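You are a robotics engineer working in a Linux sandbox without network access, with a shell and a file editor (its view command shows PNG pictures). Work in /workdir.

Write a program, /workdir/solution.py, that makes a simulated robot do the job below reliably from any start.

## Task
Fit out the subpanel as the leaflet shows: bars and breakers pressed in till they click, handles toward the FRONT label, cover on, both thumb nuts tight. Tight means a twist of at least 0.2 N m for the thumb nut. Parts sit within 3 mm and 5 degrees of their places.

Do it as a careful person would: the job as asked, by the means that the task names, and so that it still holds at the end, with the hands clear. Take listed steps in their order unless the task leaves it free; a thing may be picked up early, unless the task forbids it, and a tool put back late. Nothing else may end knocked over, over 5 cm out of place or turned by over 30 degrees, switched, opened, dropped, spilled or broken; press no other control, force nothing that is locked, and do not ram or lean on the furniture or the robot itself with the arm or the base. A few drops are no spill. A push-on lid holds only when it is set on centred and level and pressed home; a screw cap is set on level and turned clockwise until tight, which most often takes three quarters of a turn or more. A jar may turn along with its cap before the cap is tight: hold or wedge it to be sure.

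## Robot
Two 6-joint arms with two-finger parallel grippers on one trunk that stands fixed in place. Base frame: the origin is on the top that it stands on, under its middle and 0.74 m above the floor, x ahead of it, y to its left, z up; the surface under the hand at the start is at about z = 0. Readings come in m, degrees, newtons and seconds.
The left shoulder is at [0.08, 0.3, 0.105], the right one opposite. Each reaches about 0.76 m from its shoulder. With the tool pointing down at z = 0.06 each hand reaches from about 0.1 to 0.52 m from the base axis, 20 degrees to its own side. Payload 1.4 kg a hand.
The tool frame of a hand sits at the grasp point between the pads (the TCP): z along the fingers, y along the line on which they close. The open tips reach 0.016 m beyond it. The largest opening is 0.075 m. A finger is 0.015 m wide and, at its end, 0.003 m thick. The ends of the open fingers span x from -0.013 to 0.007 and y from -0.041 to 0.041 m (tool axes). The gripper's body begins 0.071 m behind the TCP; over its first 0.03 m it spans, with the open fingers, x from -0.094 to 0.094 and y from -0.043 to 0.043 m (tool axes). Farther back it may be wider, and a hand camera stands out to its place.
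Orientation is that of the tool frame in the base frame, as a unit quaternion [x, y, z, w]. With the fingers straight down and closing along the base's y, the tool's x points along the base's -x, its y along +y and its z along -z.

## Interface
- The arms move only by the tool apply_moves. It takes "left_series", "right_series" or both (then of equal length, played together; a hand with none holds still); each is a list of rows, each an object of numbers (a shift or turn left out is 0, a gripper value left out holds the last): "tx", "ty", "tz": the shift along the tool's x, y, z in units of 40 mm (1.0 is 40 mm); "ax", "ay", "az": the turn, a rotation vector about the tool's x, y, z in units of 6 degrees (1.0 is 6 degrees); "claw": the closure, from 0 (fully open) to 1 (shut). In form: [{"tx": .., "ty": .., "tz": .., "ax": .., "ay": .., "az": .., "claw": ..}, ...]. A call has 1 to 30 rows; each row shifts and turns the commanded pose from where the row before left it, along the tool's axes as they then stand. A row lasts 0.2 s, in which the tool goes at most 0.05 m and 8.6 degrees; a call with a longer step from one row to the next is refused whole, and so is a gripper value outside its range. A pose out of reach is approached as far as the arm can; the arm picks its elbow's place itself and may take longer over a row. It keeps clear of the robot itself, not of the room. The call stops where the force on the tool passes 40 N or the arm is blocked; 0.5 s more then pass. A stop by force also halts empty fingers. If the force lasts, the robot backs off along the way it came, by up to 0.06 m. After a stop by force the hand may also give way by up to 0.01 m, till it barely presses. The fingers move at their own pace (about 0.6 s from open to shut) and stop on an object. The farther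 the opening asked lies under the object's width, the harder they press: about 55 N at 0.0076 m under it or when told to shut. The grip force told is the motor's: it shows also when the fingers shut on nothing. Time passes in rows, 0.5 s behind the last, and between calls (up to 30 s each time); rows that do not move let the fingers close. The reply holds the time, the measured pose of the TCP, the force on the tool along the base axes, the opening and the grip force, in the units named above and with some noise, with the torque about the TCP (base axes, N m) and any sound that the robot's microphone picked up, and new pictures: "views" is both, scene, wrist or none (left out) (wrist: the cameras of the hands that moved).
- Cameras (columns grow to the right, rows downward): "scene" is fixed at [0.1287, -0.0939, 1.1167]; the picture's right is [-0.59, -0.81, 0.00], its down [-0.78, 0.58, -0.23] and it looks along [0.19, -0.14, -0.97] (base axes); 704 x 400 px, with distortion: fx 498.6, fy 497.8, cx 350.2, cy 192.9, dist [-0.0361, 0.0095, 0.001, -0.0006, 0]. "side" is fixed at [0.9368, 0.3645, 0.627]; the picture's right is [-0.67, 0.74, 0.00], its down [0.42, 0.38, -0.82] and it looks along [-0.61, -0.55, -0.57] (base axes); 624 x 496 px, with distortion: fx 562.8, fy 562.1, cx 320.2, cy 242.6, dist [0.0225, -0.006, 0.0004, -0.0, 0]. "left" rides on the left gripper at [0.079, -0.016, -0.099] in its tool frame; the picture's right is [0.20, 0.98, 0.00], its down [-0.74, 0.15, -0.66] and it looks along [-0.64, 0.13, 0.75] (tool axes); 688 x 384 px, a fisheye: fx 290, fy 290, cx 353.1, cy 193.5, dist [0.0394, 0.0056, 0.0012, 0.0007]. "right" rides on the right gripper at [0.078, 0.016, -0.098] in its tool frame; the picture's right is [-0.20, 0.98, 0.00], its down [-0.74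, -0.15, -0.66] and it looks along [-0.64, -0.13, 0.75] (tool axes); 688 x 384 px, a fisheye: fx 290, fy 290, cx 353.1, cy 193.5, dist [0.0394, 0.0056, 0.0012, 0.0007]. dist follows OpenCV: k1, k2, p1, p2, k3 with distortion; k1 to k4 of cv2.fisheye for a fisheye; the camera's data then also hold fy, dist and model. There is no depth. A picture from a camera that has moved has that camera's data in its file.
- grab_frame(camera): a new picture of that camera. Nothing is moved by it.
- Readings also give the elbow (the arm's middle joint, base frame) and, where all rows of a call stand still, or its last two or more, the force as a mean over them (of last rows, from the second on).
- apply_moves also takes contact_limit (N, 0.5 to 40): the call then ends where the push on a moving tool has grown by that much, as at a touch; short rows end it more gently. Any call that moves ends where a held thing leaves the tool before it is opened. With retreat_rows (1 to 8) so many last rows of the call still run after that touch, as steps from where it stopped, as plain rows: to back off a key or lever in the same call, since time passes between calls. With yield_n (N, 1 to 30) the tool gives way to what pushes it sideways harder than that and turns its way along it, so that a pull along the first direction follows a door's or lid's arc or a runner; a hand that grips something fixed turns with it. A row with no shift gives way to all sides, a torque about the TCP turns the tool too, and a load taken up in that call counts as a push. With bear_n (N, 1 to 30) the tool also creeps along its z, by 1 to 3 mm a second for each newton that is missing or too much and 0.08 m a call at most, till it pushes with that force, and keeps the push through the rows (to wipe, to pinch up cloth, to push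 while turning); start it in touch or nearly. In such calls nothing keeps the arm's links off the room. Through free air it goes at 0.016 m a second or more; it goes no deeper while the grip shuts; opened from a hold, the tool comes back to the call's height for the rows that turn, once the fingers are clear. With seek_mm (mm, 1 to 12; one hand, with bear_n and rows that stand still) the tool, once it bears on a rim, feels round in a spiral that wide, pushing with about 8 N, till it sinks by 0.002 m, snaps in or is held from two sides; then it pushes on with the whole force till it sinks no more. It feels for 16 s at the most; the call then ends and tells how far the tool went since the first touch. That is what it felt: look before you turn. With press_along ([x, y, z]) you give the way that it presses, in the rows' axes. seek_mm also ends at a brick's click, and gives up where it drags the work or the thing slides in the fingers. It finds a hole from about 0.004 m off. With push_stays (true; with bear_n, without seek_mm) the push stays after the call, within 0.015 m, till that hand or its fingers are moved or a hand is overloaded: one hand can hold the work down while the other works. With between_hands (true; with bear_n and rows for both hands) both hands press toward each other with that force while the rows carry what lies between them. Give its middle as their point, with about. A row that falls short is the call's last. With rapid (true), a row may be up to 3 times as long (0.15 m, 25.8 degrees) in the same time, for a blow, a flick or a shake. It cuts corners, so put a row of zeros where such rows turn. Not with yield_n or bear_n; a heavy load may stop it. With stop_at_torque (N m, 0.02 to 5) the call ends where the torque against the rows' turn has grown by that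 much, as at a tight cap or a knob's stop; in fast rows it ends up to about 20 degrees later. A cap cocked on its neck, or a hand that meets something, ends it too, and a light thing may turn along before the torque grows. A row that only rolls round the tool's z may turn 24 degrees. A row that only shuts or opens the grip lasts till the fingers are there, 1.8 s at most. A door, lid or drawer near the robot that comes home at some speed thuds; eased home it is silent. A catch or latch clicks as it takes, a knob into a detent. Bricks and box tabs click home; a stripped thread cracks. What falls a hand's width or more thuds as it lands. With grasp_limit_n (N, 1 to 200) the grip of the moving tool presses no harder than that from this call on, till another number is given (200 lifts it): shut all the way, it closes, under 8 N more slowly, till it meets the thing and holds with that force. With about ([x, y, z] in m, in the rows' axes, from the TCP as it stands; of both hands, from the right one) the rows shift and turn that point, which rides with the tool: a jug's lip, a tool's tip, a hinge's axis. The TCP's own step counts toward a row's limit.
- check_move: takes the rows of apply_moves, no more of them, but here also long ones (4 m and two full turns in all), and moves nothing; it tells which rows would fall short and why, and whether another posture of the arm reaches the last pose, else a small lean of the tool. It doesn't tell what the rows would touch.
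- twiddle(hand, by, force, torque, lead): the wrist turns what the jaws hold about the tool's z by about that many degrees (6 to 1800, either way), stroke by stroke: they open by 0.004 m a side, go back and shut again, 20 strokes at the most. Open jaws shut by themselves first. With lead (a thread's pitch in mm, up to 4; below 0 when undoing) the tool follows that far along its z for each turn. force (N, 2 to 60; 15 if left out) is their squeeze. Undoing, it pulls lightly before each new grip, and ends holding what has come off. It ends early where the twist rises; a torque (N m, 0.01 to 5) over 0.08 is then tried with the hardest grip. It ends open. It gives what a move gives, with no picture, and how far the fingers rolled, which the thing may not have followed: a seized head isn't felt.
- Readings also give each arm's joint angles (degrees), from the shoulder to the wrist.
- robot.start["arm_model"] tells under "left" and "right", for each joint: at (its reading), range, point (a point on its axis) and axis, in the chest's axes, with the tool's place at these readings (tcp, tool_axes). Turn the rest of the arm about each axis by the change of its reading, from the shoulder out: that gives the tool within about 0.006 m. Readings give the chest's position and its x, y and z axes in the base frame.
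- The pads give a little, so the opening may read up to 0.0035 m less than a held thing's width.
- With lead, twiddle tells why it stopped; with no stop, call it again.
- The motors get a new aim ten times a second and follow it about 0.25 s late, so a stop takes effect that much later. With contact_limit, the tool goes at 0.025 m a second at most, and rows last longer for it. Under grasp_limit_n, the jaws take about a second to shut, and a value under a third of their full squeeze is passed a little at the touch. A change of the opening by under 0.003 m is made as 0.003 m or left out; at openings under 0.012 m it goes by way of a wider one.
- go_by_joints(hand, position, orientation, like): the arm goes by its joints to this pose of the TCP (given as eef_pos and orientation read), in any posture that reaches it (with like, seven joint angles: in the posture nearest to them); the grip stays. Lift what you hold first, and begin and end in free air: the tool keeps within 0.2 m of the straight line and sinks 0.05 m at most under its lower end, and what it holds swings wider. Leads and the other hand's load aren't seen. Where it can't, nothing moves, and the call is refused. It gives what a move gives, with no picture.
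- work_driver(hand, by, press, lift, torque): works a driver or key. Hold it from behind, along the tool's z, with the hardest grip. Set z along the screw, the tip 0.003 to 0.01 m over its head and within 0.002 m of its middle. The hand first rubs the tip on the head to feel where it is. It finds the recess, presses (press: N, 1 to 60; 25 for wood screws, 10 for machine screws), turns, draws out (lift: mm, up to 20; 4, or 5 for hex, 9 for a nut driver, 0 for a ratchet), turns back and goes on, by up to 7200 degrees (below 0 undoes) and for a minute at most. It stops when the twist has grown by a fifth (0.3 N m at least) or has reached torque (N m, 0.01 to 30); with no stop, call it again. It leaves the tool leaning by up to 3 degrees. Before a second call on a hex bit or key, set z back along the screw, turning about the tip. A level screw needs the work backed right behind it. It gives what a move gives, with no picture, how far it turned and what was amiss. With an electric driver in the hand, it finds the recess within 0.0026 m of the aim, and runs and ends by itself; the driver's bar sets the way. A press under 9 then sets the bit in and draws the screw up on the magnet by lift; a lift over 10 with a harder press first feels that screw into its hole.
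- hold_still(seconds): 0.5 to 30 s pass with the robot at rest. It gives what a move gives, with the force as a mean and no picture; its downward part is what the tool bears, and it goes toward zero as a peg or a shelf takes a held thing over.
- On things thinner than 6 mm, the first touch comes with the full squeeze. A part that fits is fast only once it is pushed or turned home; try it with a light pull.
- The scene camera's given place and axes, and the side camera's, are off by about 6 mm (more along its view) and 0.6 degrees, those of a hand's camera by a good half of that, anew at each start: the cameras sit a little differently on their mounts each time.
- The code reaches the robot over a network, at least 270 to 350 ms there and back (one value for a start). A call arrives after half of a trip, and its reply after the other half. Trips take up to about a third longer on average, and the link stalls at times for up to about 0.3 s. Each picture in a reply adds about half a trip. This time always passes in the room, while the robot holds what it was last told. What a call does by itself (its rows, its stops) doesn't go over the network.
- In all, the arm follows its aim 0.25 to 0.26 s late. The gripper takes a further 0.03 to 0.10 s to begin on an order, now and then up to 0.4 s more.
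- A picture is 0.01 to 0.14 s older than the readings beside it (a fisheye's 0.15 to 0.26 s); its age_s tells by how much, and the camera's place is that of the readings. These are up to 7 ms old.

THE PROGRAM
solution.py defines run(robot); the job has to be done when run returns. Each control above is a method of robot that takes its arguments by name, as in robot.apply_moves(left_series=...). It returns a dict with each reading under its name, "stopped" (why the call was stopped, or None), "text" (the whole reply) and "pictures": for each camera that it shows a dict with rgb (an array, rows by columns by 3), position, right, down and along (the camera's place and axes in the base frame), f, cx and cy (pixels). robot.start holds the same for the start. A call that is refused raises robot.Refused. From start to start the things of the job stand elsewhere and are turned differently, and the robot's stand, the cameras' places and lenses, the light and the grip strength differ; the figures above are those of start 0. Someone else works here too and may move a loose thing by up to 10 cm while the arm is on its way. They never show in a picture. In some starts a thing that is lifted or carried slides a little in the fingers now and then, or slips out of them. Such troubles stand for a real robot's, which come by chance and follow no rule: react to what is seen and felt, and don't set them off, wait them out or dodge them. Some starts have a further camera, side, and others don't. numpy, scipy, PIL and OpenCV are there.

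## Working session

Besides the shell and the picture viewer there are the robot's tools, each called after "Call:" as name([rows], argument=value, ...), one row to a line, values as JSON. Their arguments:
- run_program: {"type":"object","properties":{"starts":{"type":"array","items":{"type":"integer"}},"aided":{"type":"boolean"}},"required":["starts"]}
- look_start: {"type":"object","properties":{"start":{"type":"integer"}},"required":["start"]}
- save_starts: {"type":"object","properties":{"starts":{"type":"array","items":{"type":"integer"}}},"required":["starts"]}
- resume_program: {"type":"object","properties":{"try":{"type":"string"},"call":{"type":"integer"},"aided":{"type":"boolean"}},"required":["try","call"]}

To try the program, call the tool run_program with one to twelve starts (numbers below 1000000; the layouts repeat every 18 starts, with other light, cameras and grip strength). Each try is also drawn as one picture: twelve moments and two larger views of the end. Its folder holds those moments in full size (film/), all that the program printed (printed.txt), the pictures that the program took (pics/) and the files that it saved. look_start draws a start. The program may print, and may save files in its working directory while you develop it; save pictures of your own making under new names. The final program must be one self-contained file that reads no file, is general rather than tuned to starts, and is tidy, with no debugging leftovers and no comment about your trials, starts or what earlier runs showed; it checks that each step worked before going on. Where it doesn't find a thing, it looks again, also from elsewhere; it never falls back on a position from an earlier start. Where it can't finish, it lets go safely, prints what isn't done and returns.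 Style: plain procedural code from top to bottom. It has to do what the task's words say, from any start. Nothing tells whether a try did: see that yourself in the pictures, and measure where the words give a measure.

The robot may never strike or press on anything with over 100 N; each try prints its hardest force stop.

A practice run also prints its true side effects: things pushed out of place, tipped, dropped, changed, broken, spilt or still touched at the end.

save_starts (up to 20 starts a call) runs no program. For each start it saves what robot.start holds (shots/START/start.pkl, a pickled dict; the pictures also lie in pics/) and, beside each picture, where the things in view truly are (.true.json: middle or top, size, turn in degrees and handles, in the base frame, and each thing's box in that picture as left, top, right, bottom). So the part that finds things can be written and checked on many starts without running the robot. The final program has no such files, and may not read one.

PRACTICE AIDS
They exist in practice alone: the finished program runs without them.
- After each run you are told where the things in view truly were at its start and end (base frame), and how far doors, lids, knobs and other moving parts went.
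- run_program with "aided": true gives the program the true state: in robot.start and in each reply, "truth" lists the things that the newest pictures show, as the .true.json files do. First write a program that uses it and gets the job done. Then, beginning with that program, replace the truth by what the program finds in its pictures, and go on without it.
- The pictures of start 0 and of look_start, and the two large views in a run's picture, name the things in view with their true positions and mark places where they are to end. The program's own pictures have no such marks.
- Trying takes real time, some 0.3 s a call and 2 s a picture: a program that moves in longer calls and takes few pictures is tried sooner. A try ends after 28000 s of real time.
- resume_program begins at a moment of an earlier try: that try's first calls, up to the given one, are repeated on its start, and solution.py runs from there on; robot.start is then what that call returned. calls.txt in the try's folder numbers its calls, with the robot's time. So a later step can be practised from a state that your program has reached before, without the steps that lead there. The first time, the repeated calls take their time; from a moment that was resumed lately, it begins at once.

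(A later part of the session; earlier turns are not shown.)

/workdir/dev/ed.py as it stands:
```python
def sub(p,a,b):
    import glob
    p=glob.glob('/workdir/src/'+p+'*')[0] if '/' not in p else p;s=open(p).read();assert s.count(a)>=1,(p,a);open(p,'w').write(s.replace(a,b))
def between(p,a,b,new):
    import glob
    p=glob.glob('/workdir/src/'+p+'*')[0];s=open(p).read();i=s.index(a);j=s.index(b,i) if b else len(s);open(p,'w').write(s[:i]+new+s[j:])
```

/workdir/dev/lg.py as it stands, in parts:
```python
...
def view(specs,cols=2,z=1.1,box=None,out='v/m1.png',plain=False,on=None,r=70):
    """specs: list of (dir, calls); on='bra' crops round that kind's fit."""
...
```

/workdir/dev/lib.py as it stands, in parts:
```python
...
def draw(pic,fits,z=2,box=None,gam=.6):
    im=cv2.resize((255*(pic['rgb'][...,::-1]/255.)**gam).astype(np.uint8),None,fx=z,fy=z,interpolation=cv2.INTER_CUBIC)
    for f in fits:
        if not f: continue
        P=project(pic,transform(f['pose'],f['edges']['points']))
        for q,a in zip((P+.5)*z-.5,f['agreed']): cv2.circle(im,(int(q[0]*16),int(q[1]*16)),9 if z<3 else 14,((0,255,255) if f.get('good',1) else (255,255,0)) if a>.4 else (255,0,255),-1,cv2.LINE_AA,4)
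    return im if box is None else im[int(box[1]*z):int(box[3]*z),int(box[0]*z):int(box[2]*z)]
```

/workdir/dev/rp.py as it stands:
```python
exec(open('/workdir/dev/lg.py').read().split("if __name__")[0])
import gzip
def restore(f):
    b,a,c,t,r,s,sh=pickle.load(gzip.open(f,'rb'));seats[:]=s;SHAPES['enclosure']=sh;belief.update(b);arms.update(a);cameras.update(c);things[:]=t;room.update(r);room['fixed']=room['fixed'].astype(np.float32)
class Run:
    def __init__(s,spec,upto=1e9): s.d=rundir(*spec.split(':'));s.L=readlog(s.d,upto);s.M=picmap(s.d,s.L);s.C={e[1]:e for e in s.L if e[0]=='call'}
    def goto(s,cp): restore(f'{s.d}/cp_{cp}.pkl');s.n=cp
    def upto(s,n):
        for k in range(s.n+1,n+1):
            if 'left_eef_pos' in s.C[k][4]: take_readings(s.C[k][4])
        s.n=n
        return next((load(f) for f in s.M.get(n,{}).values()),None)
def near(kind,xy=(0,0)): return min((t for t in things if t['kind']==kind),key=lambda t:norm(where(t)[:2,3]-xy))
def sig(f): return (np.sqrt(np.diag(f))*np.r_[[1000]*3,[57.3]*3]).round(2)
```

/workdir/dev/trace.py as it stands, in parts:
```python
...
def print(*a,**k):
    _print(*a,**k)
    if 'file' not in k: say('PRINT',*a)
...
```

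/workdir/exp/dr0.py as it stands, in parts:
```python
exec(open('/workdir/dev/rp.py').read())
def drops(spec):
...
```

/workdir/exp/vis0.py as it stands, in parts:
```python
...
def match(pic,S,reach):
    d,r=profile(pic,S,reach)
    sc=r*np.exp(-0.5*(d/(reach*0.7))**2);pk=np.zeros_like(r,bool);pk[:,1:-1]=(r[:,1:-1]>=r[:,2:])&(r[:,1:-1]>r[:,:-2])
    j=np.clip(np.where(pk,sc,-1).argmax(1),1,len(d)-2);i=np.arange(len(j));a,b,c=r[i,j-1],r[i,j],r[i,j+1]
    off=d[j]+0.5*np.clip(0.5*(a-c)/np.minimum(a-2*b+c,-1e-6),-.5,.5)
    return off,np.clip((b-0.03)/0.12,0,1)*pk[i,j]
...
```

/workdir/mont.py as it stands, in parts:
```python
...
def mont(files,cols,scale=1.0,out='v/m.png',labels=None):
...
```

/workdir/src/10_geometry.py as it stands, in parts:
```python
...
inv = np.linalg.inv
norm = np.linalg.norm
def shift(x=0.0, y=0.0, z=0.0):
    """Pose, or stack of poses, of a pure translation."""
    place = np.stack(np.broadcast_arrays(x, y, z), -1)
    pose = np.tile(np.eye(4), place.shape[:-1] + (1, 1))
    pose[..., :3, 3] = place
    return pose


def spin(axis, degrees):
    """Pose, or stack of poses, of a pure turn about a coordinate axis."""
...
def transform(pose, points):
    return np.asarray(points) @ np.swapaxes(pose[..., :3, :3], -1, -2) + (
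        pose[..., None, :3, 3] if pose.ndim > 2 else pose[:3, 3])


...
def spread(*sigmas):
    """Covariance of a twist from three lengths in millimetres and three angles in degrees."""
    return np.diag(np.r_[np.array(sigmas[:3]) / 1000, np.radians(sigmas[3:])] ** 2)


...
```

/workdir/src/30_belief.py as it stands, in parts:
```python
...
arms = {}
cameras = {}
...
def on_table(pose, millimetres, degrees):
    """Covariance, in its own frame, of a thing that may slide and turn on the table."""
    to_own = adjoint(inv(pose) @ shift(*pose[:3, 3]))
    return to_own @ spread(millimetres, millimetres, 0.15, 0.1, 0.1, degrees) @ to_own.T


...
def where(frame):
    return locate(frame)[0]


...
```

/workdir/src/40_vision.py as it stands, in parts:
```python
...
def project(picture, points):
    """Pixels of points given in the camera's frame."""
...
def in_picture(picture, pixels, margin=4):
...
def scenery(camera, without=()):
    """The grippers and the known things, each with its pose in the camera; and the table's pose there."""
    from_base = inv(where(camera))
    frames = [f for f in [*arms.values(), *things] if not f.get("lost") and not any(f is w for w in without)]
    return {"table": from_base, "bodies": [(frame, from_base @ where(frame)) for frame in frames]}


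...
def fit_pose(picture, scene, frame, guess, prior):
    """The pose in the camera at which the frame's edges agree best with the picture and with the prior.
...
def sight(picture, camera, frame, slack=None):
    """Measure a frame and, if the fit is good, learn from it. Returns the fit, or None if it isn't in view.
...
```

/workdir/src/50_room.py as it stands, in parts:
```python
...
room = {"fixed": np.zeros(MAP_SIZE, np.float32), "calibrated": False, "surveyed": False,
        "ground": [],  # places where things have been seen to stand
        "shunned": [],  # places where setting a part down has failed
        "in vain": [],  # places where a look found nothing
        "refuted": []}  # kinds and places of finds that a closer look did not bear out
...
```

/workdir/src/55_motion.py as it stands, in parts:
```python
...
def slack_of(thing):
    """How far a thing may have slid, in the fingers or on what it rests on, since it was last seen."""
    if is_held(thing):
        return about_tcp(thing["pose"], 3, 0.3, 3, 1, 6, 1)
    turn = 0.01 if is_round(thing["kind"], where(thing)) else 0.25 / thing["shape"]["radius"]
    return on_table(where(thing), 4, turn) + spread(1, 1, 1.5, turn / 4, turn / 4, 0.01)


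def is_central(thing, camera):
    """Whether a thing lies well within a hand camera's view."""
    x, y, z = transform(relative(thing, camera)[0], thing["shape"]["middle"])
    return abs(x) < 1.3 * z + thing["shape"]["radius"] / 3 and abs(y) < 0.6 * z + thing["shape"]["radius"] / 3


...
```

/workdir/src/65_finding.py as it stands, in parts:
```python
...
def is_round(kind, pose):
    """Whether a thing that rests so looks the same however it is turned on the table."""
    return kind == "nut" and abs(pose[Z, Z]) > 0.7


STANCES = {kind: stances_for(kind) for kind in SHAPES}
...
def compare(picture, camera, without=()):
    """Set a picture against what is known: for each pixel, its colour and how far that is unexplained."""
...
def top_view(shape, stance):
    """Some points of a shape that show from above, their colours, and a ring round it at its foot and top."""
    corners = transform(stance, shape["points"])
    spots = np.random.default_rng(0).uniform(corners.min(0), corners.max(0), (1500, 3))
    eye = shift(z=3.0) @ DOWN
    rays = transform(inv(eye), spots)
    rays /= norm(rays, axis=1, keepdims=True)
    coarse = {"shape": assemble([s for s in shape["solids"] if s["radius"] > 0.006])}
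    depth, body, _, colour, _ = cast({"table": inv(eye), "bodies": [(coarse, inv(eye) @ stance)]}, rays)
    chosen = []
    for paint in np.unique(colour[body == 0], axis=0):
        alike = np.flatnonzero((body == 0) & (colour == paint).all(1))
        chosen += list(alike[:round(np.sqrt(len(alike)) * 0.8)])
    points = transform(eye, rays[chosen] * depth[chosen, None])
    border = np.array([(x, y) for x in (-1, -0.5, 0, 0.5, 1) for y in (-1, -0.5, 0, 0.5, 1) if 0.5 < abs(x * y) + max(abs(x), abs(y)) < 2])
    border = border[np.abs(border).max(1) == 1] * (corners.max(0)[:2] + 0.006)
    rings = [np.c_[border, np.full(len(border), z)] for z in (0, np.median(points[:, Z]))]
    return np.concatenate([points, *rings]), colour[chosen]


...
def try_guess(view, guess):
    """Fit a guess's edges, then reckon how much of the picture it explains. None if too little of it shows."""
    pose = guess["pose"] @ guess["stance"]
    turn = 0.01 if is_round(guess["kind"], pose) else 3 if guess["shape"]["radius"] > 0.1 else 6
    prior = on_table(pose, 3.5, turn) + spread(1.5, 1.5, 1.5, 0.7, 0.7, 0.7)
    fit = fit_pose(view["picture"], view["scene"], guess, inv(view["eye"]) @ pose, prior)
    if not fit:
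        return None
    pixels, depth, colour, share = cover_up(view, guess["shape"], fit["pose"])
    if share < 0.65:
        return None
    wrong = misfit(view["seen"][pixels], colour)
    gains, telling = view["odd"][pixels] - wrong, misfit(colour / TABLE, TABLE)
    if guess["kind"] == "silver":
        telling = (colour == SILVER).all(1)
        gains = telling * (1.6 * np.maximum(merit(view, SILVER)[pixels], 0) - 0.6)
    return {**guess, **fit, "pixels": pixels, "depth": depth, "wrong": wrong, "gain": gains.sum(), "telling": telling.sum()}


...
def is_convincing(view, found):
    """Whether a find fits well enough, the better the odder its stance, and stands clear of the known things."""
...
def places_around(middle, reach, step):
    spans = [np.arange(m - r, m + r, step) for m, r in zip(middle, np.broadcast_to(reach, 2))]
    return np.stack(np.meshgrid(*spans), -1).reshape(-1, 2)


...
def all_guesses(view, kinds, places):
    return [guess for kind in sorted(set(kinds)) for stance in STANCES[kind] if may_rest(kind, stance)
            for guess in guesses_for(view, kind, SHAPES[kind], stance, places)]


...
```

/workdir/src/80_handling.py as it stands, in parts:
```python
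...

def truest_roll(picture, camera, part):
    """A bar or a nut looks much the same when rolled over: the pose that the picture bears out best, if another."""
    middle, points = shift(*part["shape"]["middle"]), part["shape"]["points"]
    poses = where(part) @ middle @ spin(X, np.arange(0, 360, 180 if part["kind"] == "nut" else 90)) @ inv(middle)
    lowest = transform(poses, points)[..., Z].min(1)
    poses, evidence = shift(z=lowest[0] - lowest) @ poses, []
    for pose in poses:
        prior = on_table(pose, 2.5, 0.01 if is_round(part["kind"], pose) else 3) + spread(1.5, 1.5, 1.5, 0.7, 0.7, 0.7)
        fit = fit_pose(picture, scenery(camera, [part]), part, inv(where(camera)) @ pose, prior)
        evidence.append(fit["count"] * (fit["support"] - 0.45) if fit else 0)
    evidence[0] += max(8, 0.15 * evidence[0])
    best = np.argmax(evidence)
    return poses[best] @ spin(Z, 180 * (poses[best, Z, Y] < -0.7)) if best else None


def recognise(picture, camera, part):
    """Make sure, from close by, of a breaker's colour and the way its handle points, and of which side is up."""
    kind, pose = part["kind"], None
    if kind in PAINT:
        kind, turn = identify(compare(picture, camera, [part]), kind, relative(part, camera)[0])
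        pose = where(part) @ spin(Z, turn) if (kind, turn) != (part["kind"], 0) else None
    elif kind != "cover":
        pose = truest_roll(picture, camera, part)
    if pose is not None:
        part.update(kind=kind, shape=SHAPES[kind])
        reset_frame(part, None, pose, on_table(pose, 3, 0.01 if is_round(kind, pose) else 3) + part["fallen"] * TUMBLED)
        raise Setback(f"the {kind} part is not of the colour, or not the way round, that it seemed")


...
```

```bash
cd /workdir; python dev/tv.py 29:49 165-284 | cut -c1-170 | head -130
```

```text
[165] look bra 0.83/1.7/615 enc 0.62/1.6/2399
[165] off [0.3 0.4 -0.2 2.4 0 0.0]
[165] == silver st0 [ 464 -314] right g0/0 cost 1 real 687 cpu 89 t 694
[170] look sil 0.54/2.2/424
[172] look sil 0.68/3.0/426
[173] down [0.6 0.9 2.7 -0.6 -0.3 0.2]
[174] width 0.0091
[176] look sil 0.59/3.6/336
[176] goal 1 in hand [-1.7 0.7 -2.8 5.7 1.2 0]
[178] look sil 0.71/3.2/330 enc 0.68/1.2/2586
[180] look sil 0.68/2.0/384 enc 0.63/1.5/2160
[180] off [-1.4 -0.8 3 0.5 0.6 -0.2]
[183] look sil 0.64/1.3/382 enc 0.62/0.8/2042
[183] off [1.1 0.2 1.3 0 0.3 -0.1]
[185] look sil 0.64/1.0/391 enc 0.61/0.4/1906
[185] off [0.2 0.9 -0.6 -0.1 0.2 -0.2]
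[187] bear [-4 0 -1.0] F [0.1 -4 0.6] off [1.7 2 -0.5 0.1 -0.4 -0.2]
[188] bear [-2 -3.5 -3.0] F [4.8 -0.8 2.2] off [0.1 1.1 -1 0.1 -0.3 0]
[189] bear [-3 -2.5 -3.0] F [1.3 -0.7 4.9] off [2.4 0.4 2.7 -0.5 0 0.5]
[190] bear [-1 -1.5 -6.0] F [0.2 -0.5 8.2] off [1 -1 5.7 -1.7 0.6 0.6]
[194] PRINT Setback: the silver bar did not click in
[194] == draw back
[197] look sil 0.61/1.5/379
[197] goal 1 in hand [-1.8 0.3 -2.8 6.4 1 0.6]
[199] look sil 0.57/2.4/300 enc 0.67/1.0/2318
[201] look sil 0.61/2.1/340 enc 0.61/1.0/2106
[201] off [-1.1 -0.6 1.1 0.1 0.2 -0.3]
[203] look sil 0.64/1.7/340 enc 0.61/0.6/1923
[203] off [-1 0.1 -0.7 0 0 0.1]
[205] bear [-4 0 -1.0] F [-2.1 -5.9 0.2] off [2.3 -0.1 1 0.3 -0.7 -0.1]
[206] bear [-2 -3.5 -3.0] F [4.6 -0.6 2.0] off [1.4 0.9 -0.8 0 -0.5 -0.1]
[207] bear [-3 -2.5 -3.0] F [2.9 -0.6 4.2] off [3 0.6 2.1 -0.3 -0.3 0.5]
[208] bear [-1 -1.5 -6.0] F [-0.5 0.4 9.2] off [1.4 -1.2 5.6 -1.3 0.1 0.8]
[212] PRINT Setback: the silver bar did not click in
[212] == draw back
[215] look sil 0.54/1.7/373
[215] goal 1 in hand [-2.1 0.2 -2.8 6.1 1.4 0.6]
[217] look sil 0.56/1.4/341 enc 0.65/0.7/2303
[219] look sil 0.60/1.8/358 enc 0.62/0.6/2065
[219] off [0 -0.8 2.2 -1.8 -1.4 -0.6]
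[221] look sil 0.63/0.8/411 enc 0.57/0.4/1863
[221] off [0.6 -0.3 -1.6 -0.3 -0.2 -0.4]
[223] bear [-4 0 -1.0] F [-0.6 -5.2 0.6] off [1.4 1 1.2 0 -0.8 0]
[224] bear [-2 -3.5 -3.0] F [3.5 -1.3 3.0] off [0.6 0.6 0.2 0.3 -0.3 0.1]
[225] bear [-3 -2.5 -3.0] F [2.5 -0.4 3.9] off [2.1 0.8 3.2 -0.5 -0.2 0.4]
[226] bear [-1 -1.5 -6.0] F [-1.2 0.1 7.4] off [0.7 -0.7 6.3 -1.5 0.2 0.9]
[230] PRINT Setback: the silver bar did not click in
[230] == draw back
[233] look sil 0.60/1.8/406
[233] goal 1 in hand [-1.9 0.2 -3.6 4.3 3.3 0.7]
[235] look sil 0.53/1.0/338 enc 0.66/0.7/2424
[237] look sil 0.57/0.8/382 enc 0.63/0.8/2108
[237] off [0 0.2 2.1 0.3 0.3 0]
[239] look sil 0.58/0.7/373 enc 0.58/0.8/1832
[239] off [0.9 -0.1 -1.9 -0.1 -0.3 0]
[241] bear [-4 0 -1.0] F [-0.3 -6 0.2] off [0.7 -0.8 1.7 0 -0.6 -0.2]
[242] bear [-2 -3.5 -3.0] F [4.5 -2.6 3.6] off [-0.2 0.9 0.7 0.3 -0.2 0.1]
[243] bear [-3 -2.5 -3.0] F [2.2 -0.9 4.7] off [1.4 1.2 2.6 -0.2 0.1 0.3]
[244] bear [-1 -1.5 -6.0] F [-0.7 -0.5 7.2] off [0.5 -0.8 6.3 -1 0.3 0.4]
[248] PRINT Setback: the silver bar did not click in
[248] == draw back
[251] look sil 0.64/3.0/342
[251] goal 1 in hand [-0.7 0.4 -6.6 1.9 8.4 0.9]
[253] look sil 0.55/2.1/291 enc 0.67/0.8/2613
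[255] look sil 0.64/0.7/340 enc 0.61/1.0/2227
[255] off [0.1 0 2.7 0.4 0.3 -0.2]
[257] look sil 0.60/0.3/360 enc 0.60/0.7/1913
[257] off [0.8 -0.5 -1.4 -0.1 -0.3 0.0]
[259] bear [-4 0 -1.0] F [-1.3 -7.1 1.3] off [-1.4 0 3.5 -0.1 -0.1 -0.3]
[260] bear [-2 -3.5 -3.0] F [2.9 -3.6 4.7] off [-2.5 1.7 2.7 0.1 0.5 0.0]
[261] bear [-3 -2.5 -3.0] F [0.1 -1 5.2] off [-1 2 4.9 0 1 0.2]
[262] bear [-1 -1.5 -6.0] F [-0.3 -0.5 10.2] off [-2.5 0.2 8.6 -1.2 1.1 -0.1]
[266] PRINT Setback: the silver bar did not click in
[266] == draw back
[269] look sil 0.64/2.4/322
[269] goal 1 in hand [-3.3 -0.2 -5.1 0.9 12.7 1.5]
[271] look sil 0.54/1.2/285 enc 0.66/1.1/2817
[273] look sil 0.63/3.1/322 enc 0.61/0.9/2269
[273] off [-0.4 0.5 1.7 0 -0.1 0.3]
[275] look sil 0.65/1.8/329 enc 0.59/1.1/1935
[275] off [-0.6 0.4 0.8 0.1 0 0.3]
[277] bear [-4 0 -1.0] F [-1.5 -5.7 2.3] off [0.4 -0.2 1.7 0.2 -0.4 -0.5]
[278] bear [-2 -3.5 -3.0] F [2.1 -2.6 6.0] off [-0.8 1.7 0.5 0.3 0.1 0.1]
[279] bear [-3 -2.5 -3.0] F [2.5 0 5.4] off [1 2.2 1.5 0 0.6 -0.2]
[280] >> heard: snap
[280] bear [-1 -1.5 -6.0] F [-0.9 -1.4 7.1] off [-0.9 0.7 1.3 -0.4 0.5 -0.4]
[284] look sil 0.69/1.8/524 enc 0.60/1.0/2602
[284] off [1.2 1.1 2 2.6 -1.8 -0.3]
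[284] == yellow st0 [ 282 -379] right g1/0 cost 0.1 real 1005 cpu 108 t 1000
```

```bash
cd /workdir; python dev/tv.py 29:55 0-161,540-632 'inspect|bear|off|down|width' | cut -c1-150 | head -80; python dev/tv.py 29:50 440-455 | cut -c1-150
```

```text
[0] == survey ['blue' 'brass' 'cover' 'green' 'nut' 'red' 'silver' 'yellow' 'enclosure']
[5] found enclosure enclosure 0 0 [ 240 -334] su 0.59 sc 0.98
[5] found cover cover 0 0 [ 440 -336] su 0.83 sc 1.25
[22] found nut nut 0 0 [ 454 -104] su 0.94 sc 0.86
[24] found silver silver 0 0 [ 409 -639] su 0.74 sc 1.01
[24] found blue blue 0 0 [ 334 -651] su 0.76 sc 0.56
[29] found blue blue 0 0 [152 25] su 0.90 sc 0.85
[29] found red red 0 0 [ 207 -124] su 0.80 sc 0.66
[29] found blue blue 0 0 [131 -67] su 0.87 sc 0.43
[33] found green green 0 0 [ 316 -571] su 0.85 sc 0.86
[35] found brass brass 0 0 [ 386 -102] su 0.88 sc 0.94
[35] found red red 0 0 [302 -65] su 0.78 sc 0.52
[35] found red red 0 0 [271 38] su 0.68 sc 0.47
[41] found yellow yellow 2 2 [ 186 -652] su 0.71 sc 0.61
[41] found blue blue 2 2 [ 194 -541] su 0.99 sc 0.35
[43] found red yellow 2 2 [ 307 -115] su 0.68 sc 0.73
[49] found blue blue 0 0 [ 78 -610] su 0.83 sc 0.74
[161] surveyed missing ['nut'] real 685
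[161] == silver st0 [ 410 -643] right g2/0 cost 0.9 real 685 cpu 103 t 657
[543] >> heard: snap
[546] look yel 0.82/1.2/602 enc 0.71/0.5/5728
[546] PRINT Setback: no part that is due is found within reach
[546] == draw back
[549] == survey ['nut' 'red']
[582] found red red 1 1 [ 200 -536] su 0.71 sc 0.72
[594] found nut nut 2 2 [ 462 -592] su 0.80 sc 0.90
[596] surveyed missing [] real 1795
[596] == red st1 [ 232 -538] right g51/0 cost 3.6 real 1796 cpu 226 t 1823
[598] look red 0.41/1.5/397 BAD
[599] look red 0.36/2.5/393 BAD
[599] LOST red [ 232. -538. 12.]
[599] PRINT Setback: the red part is not seen where it should be
[599] == draw back
[602] == survey ['red']
[608] found red red 1 1 [ 194 -543] su 0.93 sc 0.53
[610] surveyed missing [] real 1827
[610] == red st1 [ 193 -575] right g57/0 cost 4.2 real 1829 cpu 235 t 1864
[612] look red 0.63/1.1/573
[612] PRINT Setback: a breaker is not of the colour or not the way round that it seemed
[612] == draw back
[615] == red st2 [ 193 -575] right g64/0 cost 4.2 real 1841 cpu 238 t 1881
[617] look red 0.73/1.3/455
[619] look red 0.73/1.4/660
[623] look red 0.78/1.7/670
[623] goal table st2 [ 225 -621] in hand [-0.5 -0.6 -0.9 -0.5 -0.4 -0.4]
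[625] look red 0.86/1.9/668
[631] look red 0.74/0.4/569
[631] == red st2 [ 228 -622] right g28/0 cost 2.1 real 1875 cpu 244 t 1917
[441] VIEW right -70
[443] VIEW right 130
[445] VIEW right -130
[448] OVERVIEW
[448] == blue st2 [ 405 -398] right g29/0 cost 3.7 real 1138 cpu 139 t 1165
[451] look blu 0.06/4.4/510 BAD
[452] look blu 0.02/0.5/541 BAD
[452] LOST blue [ 405. -398. 12.]
[452] PRINT Setback: the blue part is not seen where it should be
[452] == draw back
```

```bash
cd /workdir; python dev/tv.py 29:50 0-78 'inspect|bear|off|down|width' | cut -c1-150; python dev/tv.py 29:55 549-600 | cut -c1-100 | head -40; grep -c "did not click" runs/02[6-9]*/trace.txt; python dev/lg.py 29:55 594,582,41 "plain='both',cols=3,z=0.9"; cp v/m1.png v/m2.png;  python dev/lg.py 29:50 451 "plain='both',cols=3,z=0.9"
```

```text
[0] == survey ['blue' 'brass' 'cover' 'green' 'nut' 'red' 'silver' 'yellow' 'enclosure']
[5] found enclosure enclosure 0 0 [299 -14] su 0.61 sc 0.94
[5] found cover cover 0 0 [491 -30] su 0.82 sc 1.14
[26] found blue blue 0 0 [153 140] su 0.89 sc 0.68
[26] found red red 0 0 [145 52] su 0.78 sc 0.58
[26] found blue blue 0 0 [245 246] su 0.93 sc 0.53
[31] found silver silver 0 0 [ 493 -310] su 0.70 sc 0.96
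[36] found brass brass 0 0 [471 228] su 0.78 sc 0.84
[36] found red red 0 0 [408 233] su 0.98 sc 0.50
[40] found green green 0 0 [ 382 -260] su 0.90 sc 0.79
[40] found blue blue 2 2 [ 389 -369] su 0.73 sc 0.93
[42] found blue blue 0 0 [ 261 -296] su 0.81 sc 0.49
[42] found yellow yellow 2 2 [ 177 -372] su 0.83 sc 0.78
[42] found red red 0 0 [ 245 -241] su 0.94 sc 0.40
[46] found nut nut 0 0 [399 289] su 0.89 sc 0.80
[46] found yellow yellow 0 0 [337 176] su 0.77 sc 0.67
[55] found red red 0 0 [295 334] su 0.89 sc 0.80
[75] found nut nut 0 0 [ 542 -252] su 0.90 sc 0.68
[78] surveyed missing [] real 402
[78] == silver st0 [ 494 -310] right g0/0 cost 0.7 real 403 cpu 56 t 298
[549] == survey ['nut' 'red']
[551] inspect [ 196. -558.] 0
[553] inspect [185. 165.] 0
[556] inspect [425. 130.] 0
[558] inspect [295. 175.] 0
[560] inspect [370. 175.] 0
[562] inspect [ 470. -597.] 0
[565] inspect [240. 230.] 0
[568] inspect [555. 235.] 0
[570] inspect [555. 315.] 0
[572] inspect [290. 355.] 0
[576] inspect [ 196. -559.] 60
[578] inspect [ 97. -571.] 60
[580] inspect [ 222. -696.] 60
[582] found red red 1 1 [ 200 -536] su 0.71 sc 0.72
[582] inspect [ 97. -321.] 60
[586] inspect [185. 165.] 60
[588] inspect [425. 130.] 60
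[590] inspect [ 347. -571.] 60
[594] found nut nut 2 2 [ 462 -592] su 0.80 sc 0.90
[596] surveyed missing [] real 1795
[596] == red st1 [ 232 -538] right g51/0 cost 3.6 real 1796 cpu 226 t 1823
[598] look red 0.41/1.5/397 BAD
[599] look red 0.36/2.5/393 BAD
[599] LOST red [ 232. -538. 12.]
[599] PRINT Setback: the red part is not seen where it should be
[599] == draw back
runs/026_start27/trace.txt:0
runs/027_start0/trace.txt:3
runs/027_start1/trace.txt:5
runs/027_start2/trace.txt:1
runs/027_start3/trace.txt:0
runs/027_start4/trace.txt:3
runs/027_start5/trace.txt:0
runs/027_start6/trace.txt:0
runs/027_start7/trace.txt:3
runs/027_start8/trace.txt:0
runs/027_start9/trace.txt:0
runs/028_start36/trace.txt:0
runs/028_start37/trace.txt:0
runs/028_start38/trace.txt:0
runs/028_start39/trace.txt:1
runs/028_start40/trace.txt:0
runs/028_start41/trace.txt:1
runs/028_start42/trace.txt:0
runs/028_start43/trace.txt:0
runs/029_start44/trace.txt:0
runs/029_start45/trace.txt:0
runs/029_start46/trace.txt:0
runs/029_start48/trace.txt:0
runs/029_start49/trace.txt:5
runs/029_start50/trace.txt:0
runs/029_start52/trace.txt:0
runs/029_start53/trace.txt:0
runs/029_start54/trace.txt:0
runs/029_start55/trace.txt:0
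```

View /workdir/v/m2.png

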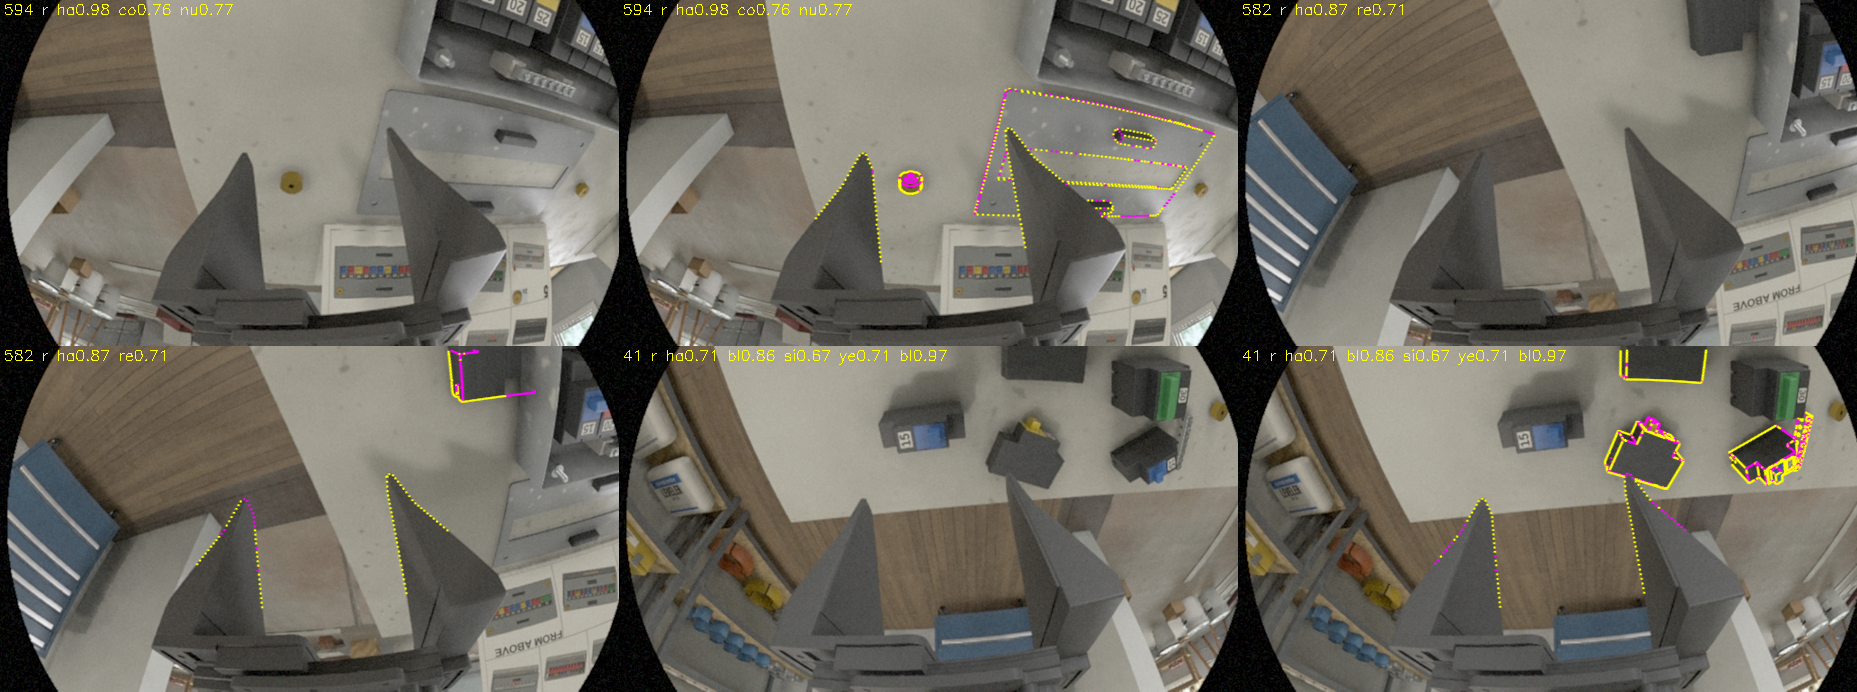

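View /workdir/v/m1.png

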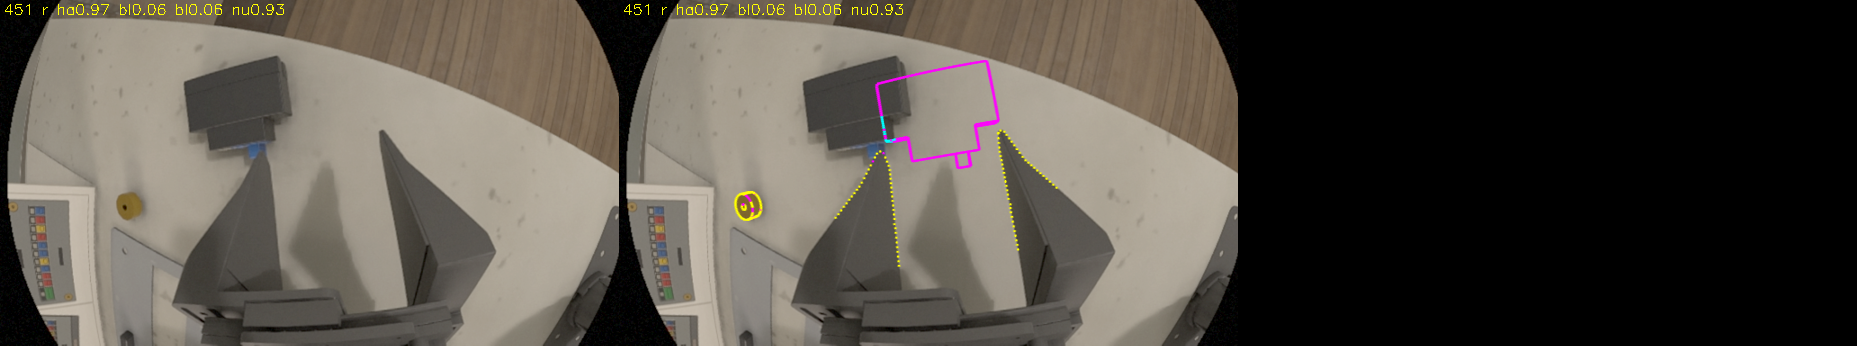

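```bash
cd /workdir; cat > exp/nu5.py <<'EOF'
exec(open('/workdir/dev/rp.py').read())
R=Run('29:55');R.goto(549)
for t in things: t.setdefault('fallen',False)
ims=[]
for c in sorted(k for k in R.M if 549<k<=594 and 'right' in R.M[k]):
    pic=R.upto(c);cam=cameras['right'];sight(pic,cam,arms['right'])
    for t in things:
        if not t['lost'] and is_central(t,cam): sight(pic,cam,t)
    P=transform(inv(where(cam)),[[.462,-.592,.01]]);px=project(pic,P)[0]
    if not in_picture(pic,px,15): continue
    v=compare(pic,cam);room['in vain']=[0]*30
    G=all_guesses(v,['nut'],places_around((.462,-.592),.03,.004))
    print(c,px.round(),'d',norm(P).round(3),len(G))
    done=set()
    for g in sorted(G,key=promise,reverse=True):
        k=[s is g['stance'] for s in STANCES['nut']].index(True)
        if k in done: continue
        done.add(k);f=try_guess(v,g)
        if f:
            print('  st',k,'sc %.2f su %.2f gain/size %.2f gain/tell %.2f count %.0f'%(g['score'],f['support'],f['gain']/len(f['pixels']),f['gain']/f['telling'],f['count']),is_convincing(v,f),(1000*(v['eye']@f['pose'])[:3,3]).round())
            ims.append(draw(pic,[f],6,(max(px[0]-25,0),max(px[1]-25,0),px[0]+25,px[1]+25)))
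mont(ims,6,1,'v/m1.png',['']*len(ims))
EOF
OMP_NUM_THREADS=1 python exp/nu5.py
```

```text
553 [555. 184.] d 0.394 4
  st 2 sc 0.90 su 0.57 gain/size 0.85 gain/tell 0.85 count 54 False [ 454. -596.   12.]
565 [348.  76.] d 0.221 6
  st 0 sc 0.83 su 0.92 gain/size 0.95 gain/tell 0.95 count 105 True [ 466. -593.   -1.]
  st 2 sc 0.89 su 0.38 gain/size 0.84 gain/tell 0.84 count 77 False [ 467. -603.   13.]
  st 1 sc 0.83 su 0.77 gain/size 0.93 gain/tell 0.93 count 108 False [ 466. -594.   19.]
578 [376. 264.] d 0.431 5
  st 2 sc 0.88 su 0.56 gain/size 0.82 gain/tell 0.82 count 46 False [ 466. -600.   13.]
580 [468. 292.] d 0.488 0
582 [494. 239.] d 0.39 0
594 [324. 199.] d 0.293 4
  st 2 sc 0.90 su 0.50 gain/size 0.90 gain/tell 0.90 count 64 False [ 457. -600.   13.]
```

View /workdir/v/m1.png

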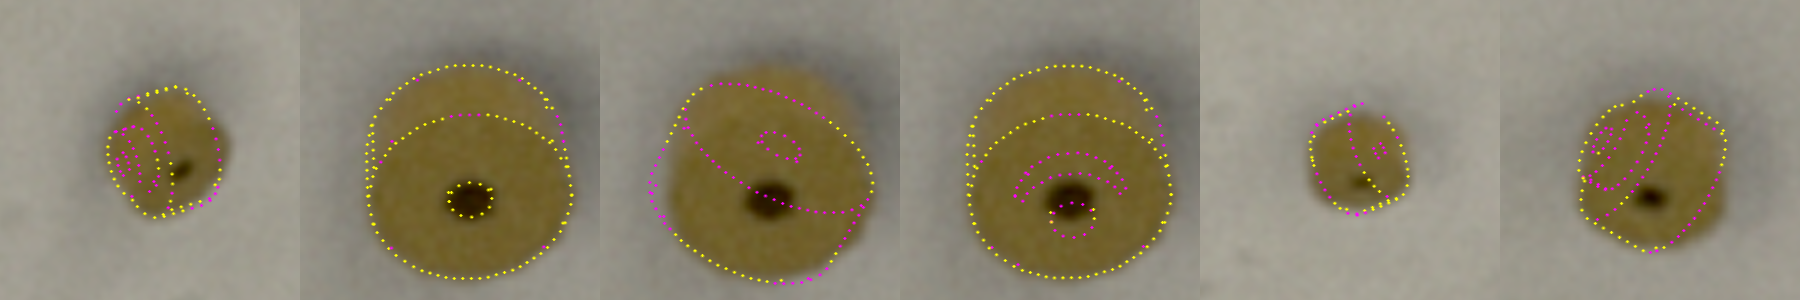

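```bash
cd /workdir; cat > /tmp/e2.py <<'EOF'
exec(open('/workdir/dev/ed.py').read())
sub('65_','if s["radius"] > 0.006])}','if s["radius"] > 0.009])}')
sub('65_','''    if share < 0.65:
        return None''','''    corners = project(view["picture"], transform(fit["pose"], guess["shape"]["points"]))
    if share * in_picture(view["picture"], corners).mean() ** 2 < 0.65:
        return None''')
between('80_','def truest_roll','def recognise','''def lookalikes(part):
    """A bar's or a nut's pose, and then the others in which it would look much the same from afar."""
    pose, middle = where(part), shift(*part["shape"]["middle"])
    poses = pose @ middle @ spin(X, np.arange(0, 360, 180 if part["kind"] == "nut" else 90)) @ inv(middle)
    poses = poses @ spin(Z, 180 * (poses[:, Z, Y] < -0.7))
    if part["kind"] == "nut":
        stances = np.r_[STANCES["nut"][:2], spin(Z, np.arange(0, 360, 20)) @ STANCES["nut"][2]]
        poses = np.r_[poses, shift(*(pose @ middle)[:2, 3]) @ stances]
    lowest = transform(poses, part["shape"]["points"])[..., Z].min(1)
    return shift(z=lowest[0] - lowest) @ poses


def truer_pose(picture, camera, part):
    """A pose of a bar or a nut that the picture bears out clearly better than the one believed; or None."""
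    poses, evidence = lookalikes(part), []
    for pose in poses:
        prior = on_table(pose, 2.5, 0.01 if is_round(part["kind"], pose) else 4) + spread(1.5, 1.5, 1.5, 0.7, 0.7, 0.7)
        fit = fit_pose(picture, scenery(camera, [part]), part, inv(where(camera)) @ pose, prior)
        evidence.append(fit["count"] * (fit["support"] - 0.45) if fit else 0)
    evidence[0] += max(8, 0.15 * evidence[0])
    return poses[np.argmax(evidence)] if np.argmax(evidence) else None


''')
sub('80_','pose = truest_roll(picture','pose = truer_pose(picture')
sub('80_','on_table(pose, 3, 0.01 if is_round(kind, pose) else 3) + part["fallen"]','on_table(pose, 3, 0.01 if is_round(kind, pose) else 5) + part["fallen"]')
EOF
python /tmp/e2.py; cat > exp/fl2.py <<'EOF'
exec(open('/workdir/dev/rp.py').read())
def ev(picture,camera,part):
    out=[]
    for pose in lookalikes(part):
        prior = on_table(pose, 2.5, 0.01 if is_round(part["kind"], pose) else 4) + spread(1.5, 1.5, 1.5, 0.7, 0.7, 0.7)
        fit = fit_pose(picture, scenery(camera, [part]), part, inv(where(camera)) @ pose, prior)
        out.append(round(fit["count"] * (fit["support"] - 0.45)) if fit else 0)
    return out
for spec in sys.argv[1:]:
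    R=Run(spec);lines=open(R.d+'/trace.txt').read().split('\n')
    cps=sorted(int(f.split('_')[-1][:-4]) for f in glob.glob(R.d+'/cp_*.pkl'))
    for i,l in enumerate(lines):
        m=re.match(r'\[(\d+)\] == (nut|brass|silver) st(\d) \[\s*(-?\d+)\s+(-?\d+)\] (\w+)',l)
        if not m or int(m[1]) not in cps: continue
        cp=int(m[1]);hand=m[6]
        c=next((int(m2[1]) for l2 in lines[i+1:] if (m2:=re.match(r'\[(\d+)\] +look',l2))),None)
        if c is None: continue
        R.goto(cp);part=near(m[2],np.array([int(m[4]),int(m[5])])/1000)
        pic=R.upto(c);cam=cameras[hand];sight(pic,cam,arms[hand]);f=sight(pic,cam,part,slack_of(part))
        if not(f and f['good']): continue
        e=ev(pic,cam,part);print(spec,c,m[2],m[3],e[:4],max(e[4:],default=''),'SWITCH' if max(e[1:])>e[0]+max(8,.15*e[0]) else '',flush=True)
EOF
(OMP_NUM_THREADS=1 python exp/fl2.py 28:36 28:37 28:38 28:39 28:40 28:41 28:43 > /tmp/a.txt 2>&1 &  OMP_NUM_THREADS=1 python exp/fl2.py 29:45 29:46 29:48 29:49 29:50 29:52 29:53 29:54 29:55 > /tmp/b.txt 2>&1; wait); cat /tmp/a.txt /tmp/b.txt
```

```text
28:36 166 silver 0 [82, -34, 63, -38]  
28:36 194 brass 0 [151, -141, 61, -125]  
28:36 213 brass 0 [133, -145, 81, -48]  
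28:36 935 nut 0 [68, 43, 68, 43] 8 
28:36 1037 nut 0 [60, 36, 59, 37] 7 
28:37 60 silver 0 [113, -23, 70, -29]  
28:37 83 brass 2 [8, -24, -18, -82]  
28:37 100 brass 3 [64, -81, 235, 6]  SWITCH
28:37 159 brass 3 [161, -15, 71, 49]  
28:37 179 brass 0 [222, -140, 48, -44]  
28:37 611 nut 0 [74, 49, 74, 51] 8 
28:37 727 nut 0 [54, 40, 52, 38] 14 
28:38 136 brass 0 [168, -99, 96, -48]  
28:38 152 brass 0 [151, -170, 58, -52]  
28:38 181 silver 0 [102, 11, 52, -62]  
28:38 561 nut 0 [82, 53, 81, 51] 11 
28:38 686 nut 0 [59, 39, 59, 38] 7 
28:38 794 nut 0 [80, 52, 80, 51] 12 
28:39 59 brass 0 [259, -86, 121, -45]  
28:39 89 silver 1 [125, -53, 0, -4]  
28:39 105 silver 4 [134, -23, 129, -22]  
28:39 121 silver 0 [97, 7, 75, 7]  
28:39 606 nut 0 [64, 44, 63, 44] 8 
28:39 754 nut 0 [77, 48, 78, 48] 3 
28:40 47 silver 0 [62, -28, 54, -20]  
28:40 74 brass 1 [233, -8, 43, -82]  
28:40 94 brass 1 [253, 20, 101, -54]  
28:40 114 brass 4 [164, -16, 89, -44]  
28:40 130 brass 0 [214, -131, 64, -48]  
28:40 490 nut 0 [67, 41, 66, 40] 5 
28:40 509 nut 0 [57, 33, 58, 30] 14 
28:40 528 nut 0 [38, 49, 38, 48] 10 SWITCH
28:40 595 nut 0 [36, 51, 37, 51] 10 SWITCH
28:40 713 nut 0 [32, 43, 30, 43] 10 SWITCH
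28:41 45 brass 0 [208, -167, 66, -74]  
28:41 75 silver 0 [135, -49, 88, -14]  
28:41 467 nut 0 [74, 52, 75, 51] 7 
28:41 578 nut 0 [76, 33, 78, 33] 0 
28:41 594 nut 0 [71, 50, 69, 46] 7 
28:43 57 silver 0 [97, -41, 61, -19]  
28:43 84 brass 1 [233, 3, 2, -90]  
28:43 100 brass 4 [160, -43, 68, -3]  
28:43 116 brass 0 [155, -100, -17, -101]  
28:43 610 nut 0 [33, 17, 33, 18] -3 
28:43 708 nut 0 [68, 65, 65, 66] 6 
28:43 724 nut 0 [71, 45, 73, 46] 2 
29:45 170 brass 0 [247, -123, 75, -99]  
29:45 198 silver 0 [62, 4, 64, -54]  
29:45 229 nut 0 [64, 38, 64, 38] 3 
29:46 86 silver 0 [130, 5, 73, -4]  
29:46 110 brass 0 [201, -124, 71, -81]  
29:48 81 brass 0 [181, -165, 35, -29]  
29:48 104 silver 1 [98, -2, 3, -48]  
29:48 120 silver 1 [107, -2, -44, -38]  
29:48 136 silver 1 [117, 21, 47, -6]  
29:48 157 silver 3 [114, -98, 130, -36]  
29:48 177 silver 0 [123, -28, 101, 27]  
29:49 140 brass 0 [186, -99, 38, -145]  
29:49 170 silver 0 [47, -31, 33, -78]  
29:50 80 silver 0 [105, -19, 89, -36]  
29:50 113 brass 0 [185, -89, 17, -84]  
29:52 151 silver 0 [75, -90, 54, -13]  
29:52 178 brass 0 [174, -117, 42, -108]  
29:53 49 brass 0 [160, -123, 59, -70]  
29:53 75 silver 0 [132, 8, 75, 12]  
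29:54 61 silver 0 [110, -14, 74, 14]  
29:54 88 brass 0 [237, -160, 60, -35]  
29:54 109 brass 0 [120, -139, 59, -85]  
29:54 621 nut 0 [60, 39, 60, 38] 8 
29:54 651 nut 0 [60, 39, 63, 39] 13 
29:55 163 silver 0 [116, 11, 78, -19]  
29:55 186 brass 0 [169, -17, 36, -150]  
29:55 703 nut 0 [57, 35, 58, 35] 6 
```

```bash
cd /workdir; for k in brass silver; do echo $k; for f in runs/02[89]*/trace.txt; do awk -v k=$k '/== /{on=($3==k); g=$8 $9} on&&/goal [01] in hand/{gsub(/[\[\],]/,"");printf "%s/%s/%s  ", $(NF-2),$(NF-1),$NF; on=0}' $f; done; echo; done; for f in runs/028_start39 runs/028_start41; do grep -B22 "did not click" $f/trace.txt | grep -E "goal|bear|==" | cut -c1-140; done
```

```text
brass
-1.7/-0.3/-0.3  0.4/-0.3/0.2  0.6/0.5/0.3  -0.1/0.3/-0.0  0.8/-0.1/0.1  0.7/0.5/-0.1  -0.6/-0.1/0.1  -0.1/0.4/-0.3  1.1/1.2/0.5  0.4/-0.2/0.2  0.1/0.6/0.0  -0.5/-0.1/-0.1  0.5/0.4/0.0  -0.6/-0.1/-0.1  -0.9/0.0/-0.1  -0.2/0.5/-0.2  
silver
0.8/-0.2/-0.0  0.5/-0.8/0.1  0.7/-0.1/0.4  0.8/-0.0/0.4  0.0/-0.7/0.1  0.6/0.2/-0.0  -0.6/-0.5/0.1  0.1/0.2/0.6  -1.1/-3.6/0.0  -0.4/0.3/0.1  5.7/1.2/-0.0  -0.0/1.1/0.3  0.8/1.1/0.2  -0.6/0.6/0.2  0.3/-1.5/0.2  -0.4/-2.5/-0.2  
[111]  goal table st0 [ 490 -270] in hand [-0.1, -0.4, 1.2, 2.6, -3.7, 0.2]
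[119] == silver st0 [ 488 -267] right g0/0 cost 0.4 real 423 cpu 71 t 406
[127]  goal 1 in hand [-1.0, -0.0, -0.3, 0.8, -0.0, 0.4]
[135]   bear [-4.0, -0.0, -1.0] F [-1.0, -6.1, 0.2] off [1.0, 0.1, 0.7, -0.2, -0.5, -0.2]
[136]   bear [-2.0, -3.5, -3.0] F [3.3, -1.2, 4.0] off [1.5, 1.3, -0.0, 0.3, -0.4, 0.0]
[137]   bear [-3.0, -2.5, -3.0] F [1.4, 0.5, 4.9] off [2.5, 1.7, 2.8, -0.6, -0.6, 0.2]
[138]   bear [-1.0, -1.5, -6.0] F [-0.6, -0.6, 7.7] off [0.8, 0.8, 5.4, -0.8, -0.1, 0.6]
[68]   bear [1.0, 1.5, -6.0] F [0.2, 0.2, 6.3] off [-1.9, -1.2, 0.5, -0.8, 1.1, 0.2]
[73] == silver st0 [ 472 -560] right g2/0 cost 1.4 real 270 cpu 47 t 236
[81]  goal 1 in hand [0.6, -0.1, 1.5, 0.6, 0.2, -0.0]
[92]   bear [-4.0, -0.0, -1.0] F [-2.1, -3.3, 0.4] off [2.6, 0.1, -0.3, 0.0, -1.1, -0.3]
[93]   bear [-2.0, -3.5, -3.0] F [4.4, -2.3, 2.5] off [2.6, 2.2, -0.2, 0.3, -0.5, -0.2]
[94]   bear [-3.0, -2.5, -3.0] F [1.3, 0.1, 3.9] off [2.9, 0.7, 0.5, -0.0, -0.0, 0.2]
[95]   bear [-1.0, -1.5, -6.0] F [-0.1, 0.5, 7.2] off [1.4, 0.8, 4.5, -0.1, -0.0, 0.4]
```

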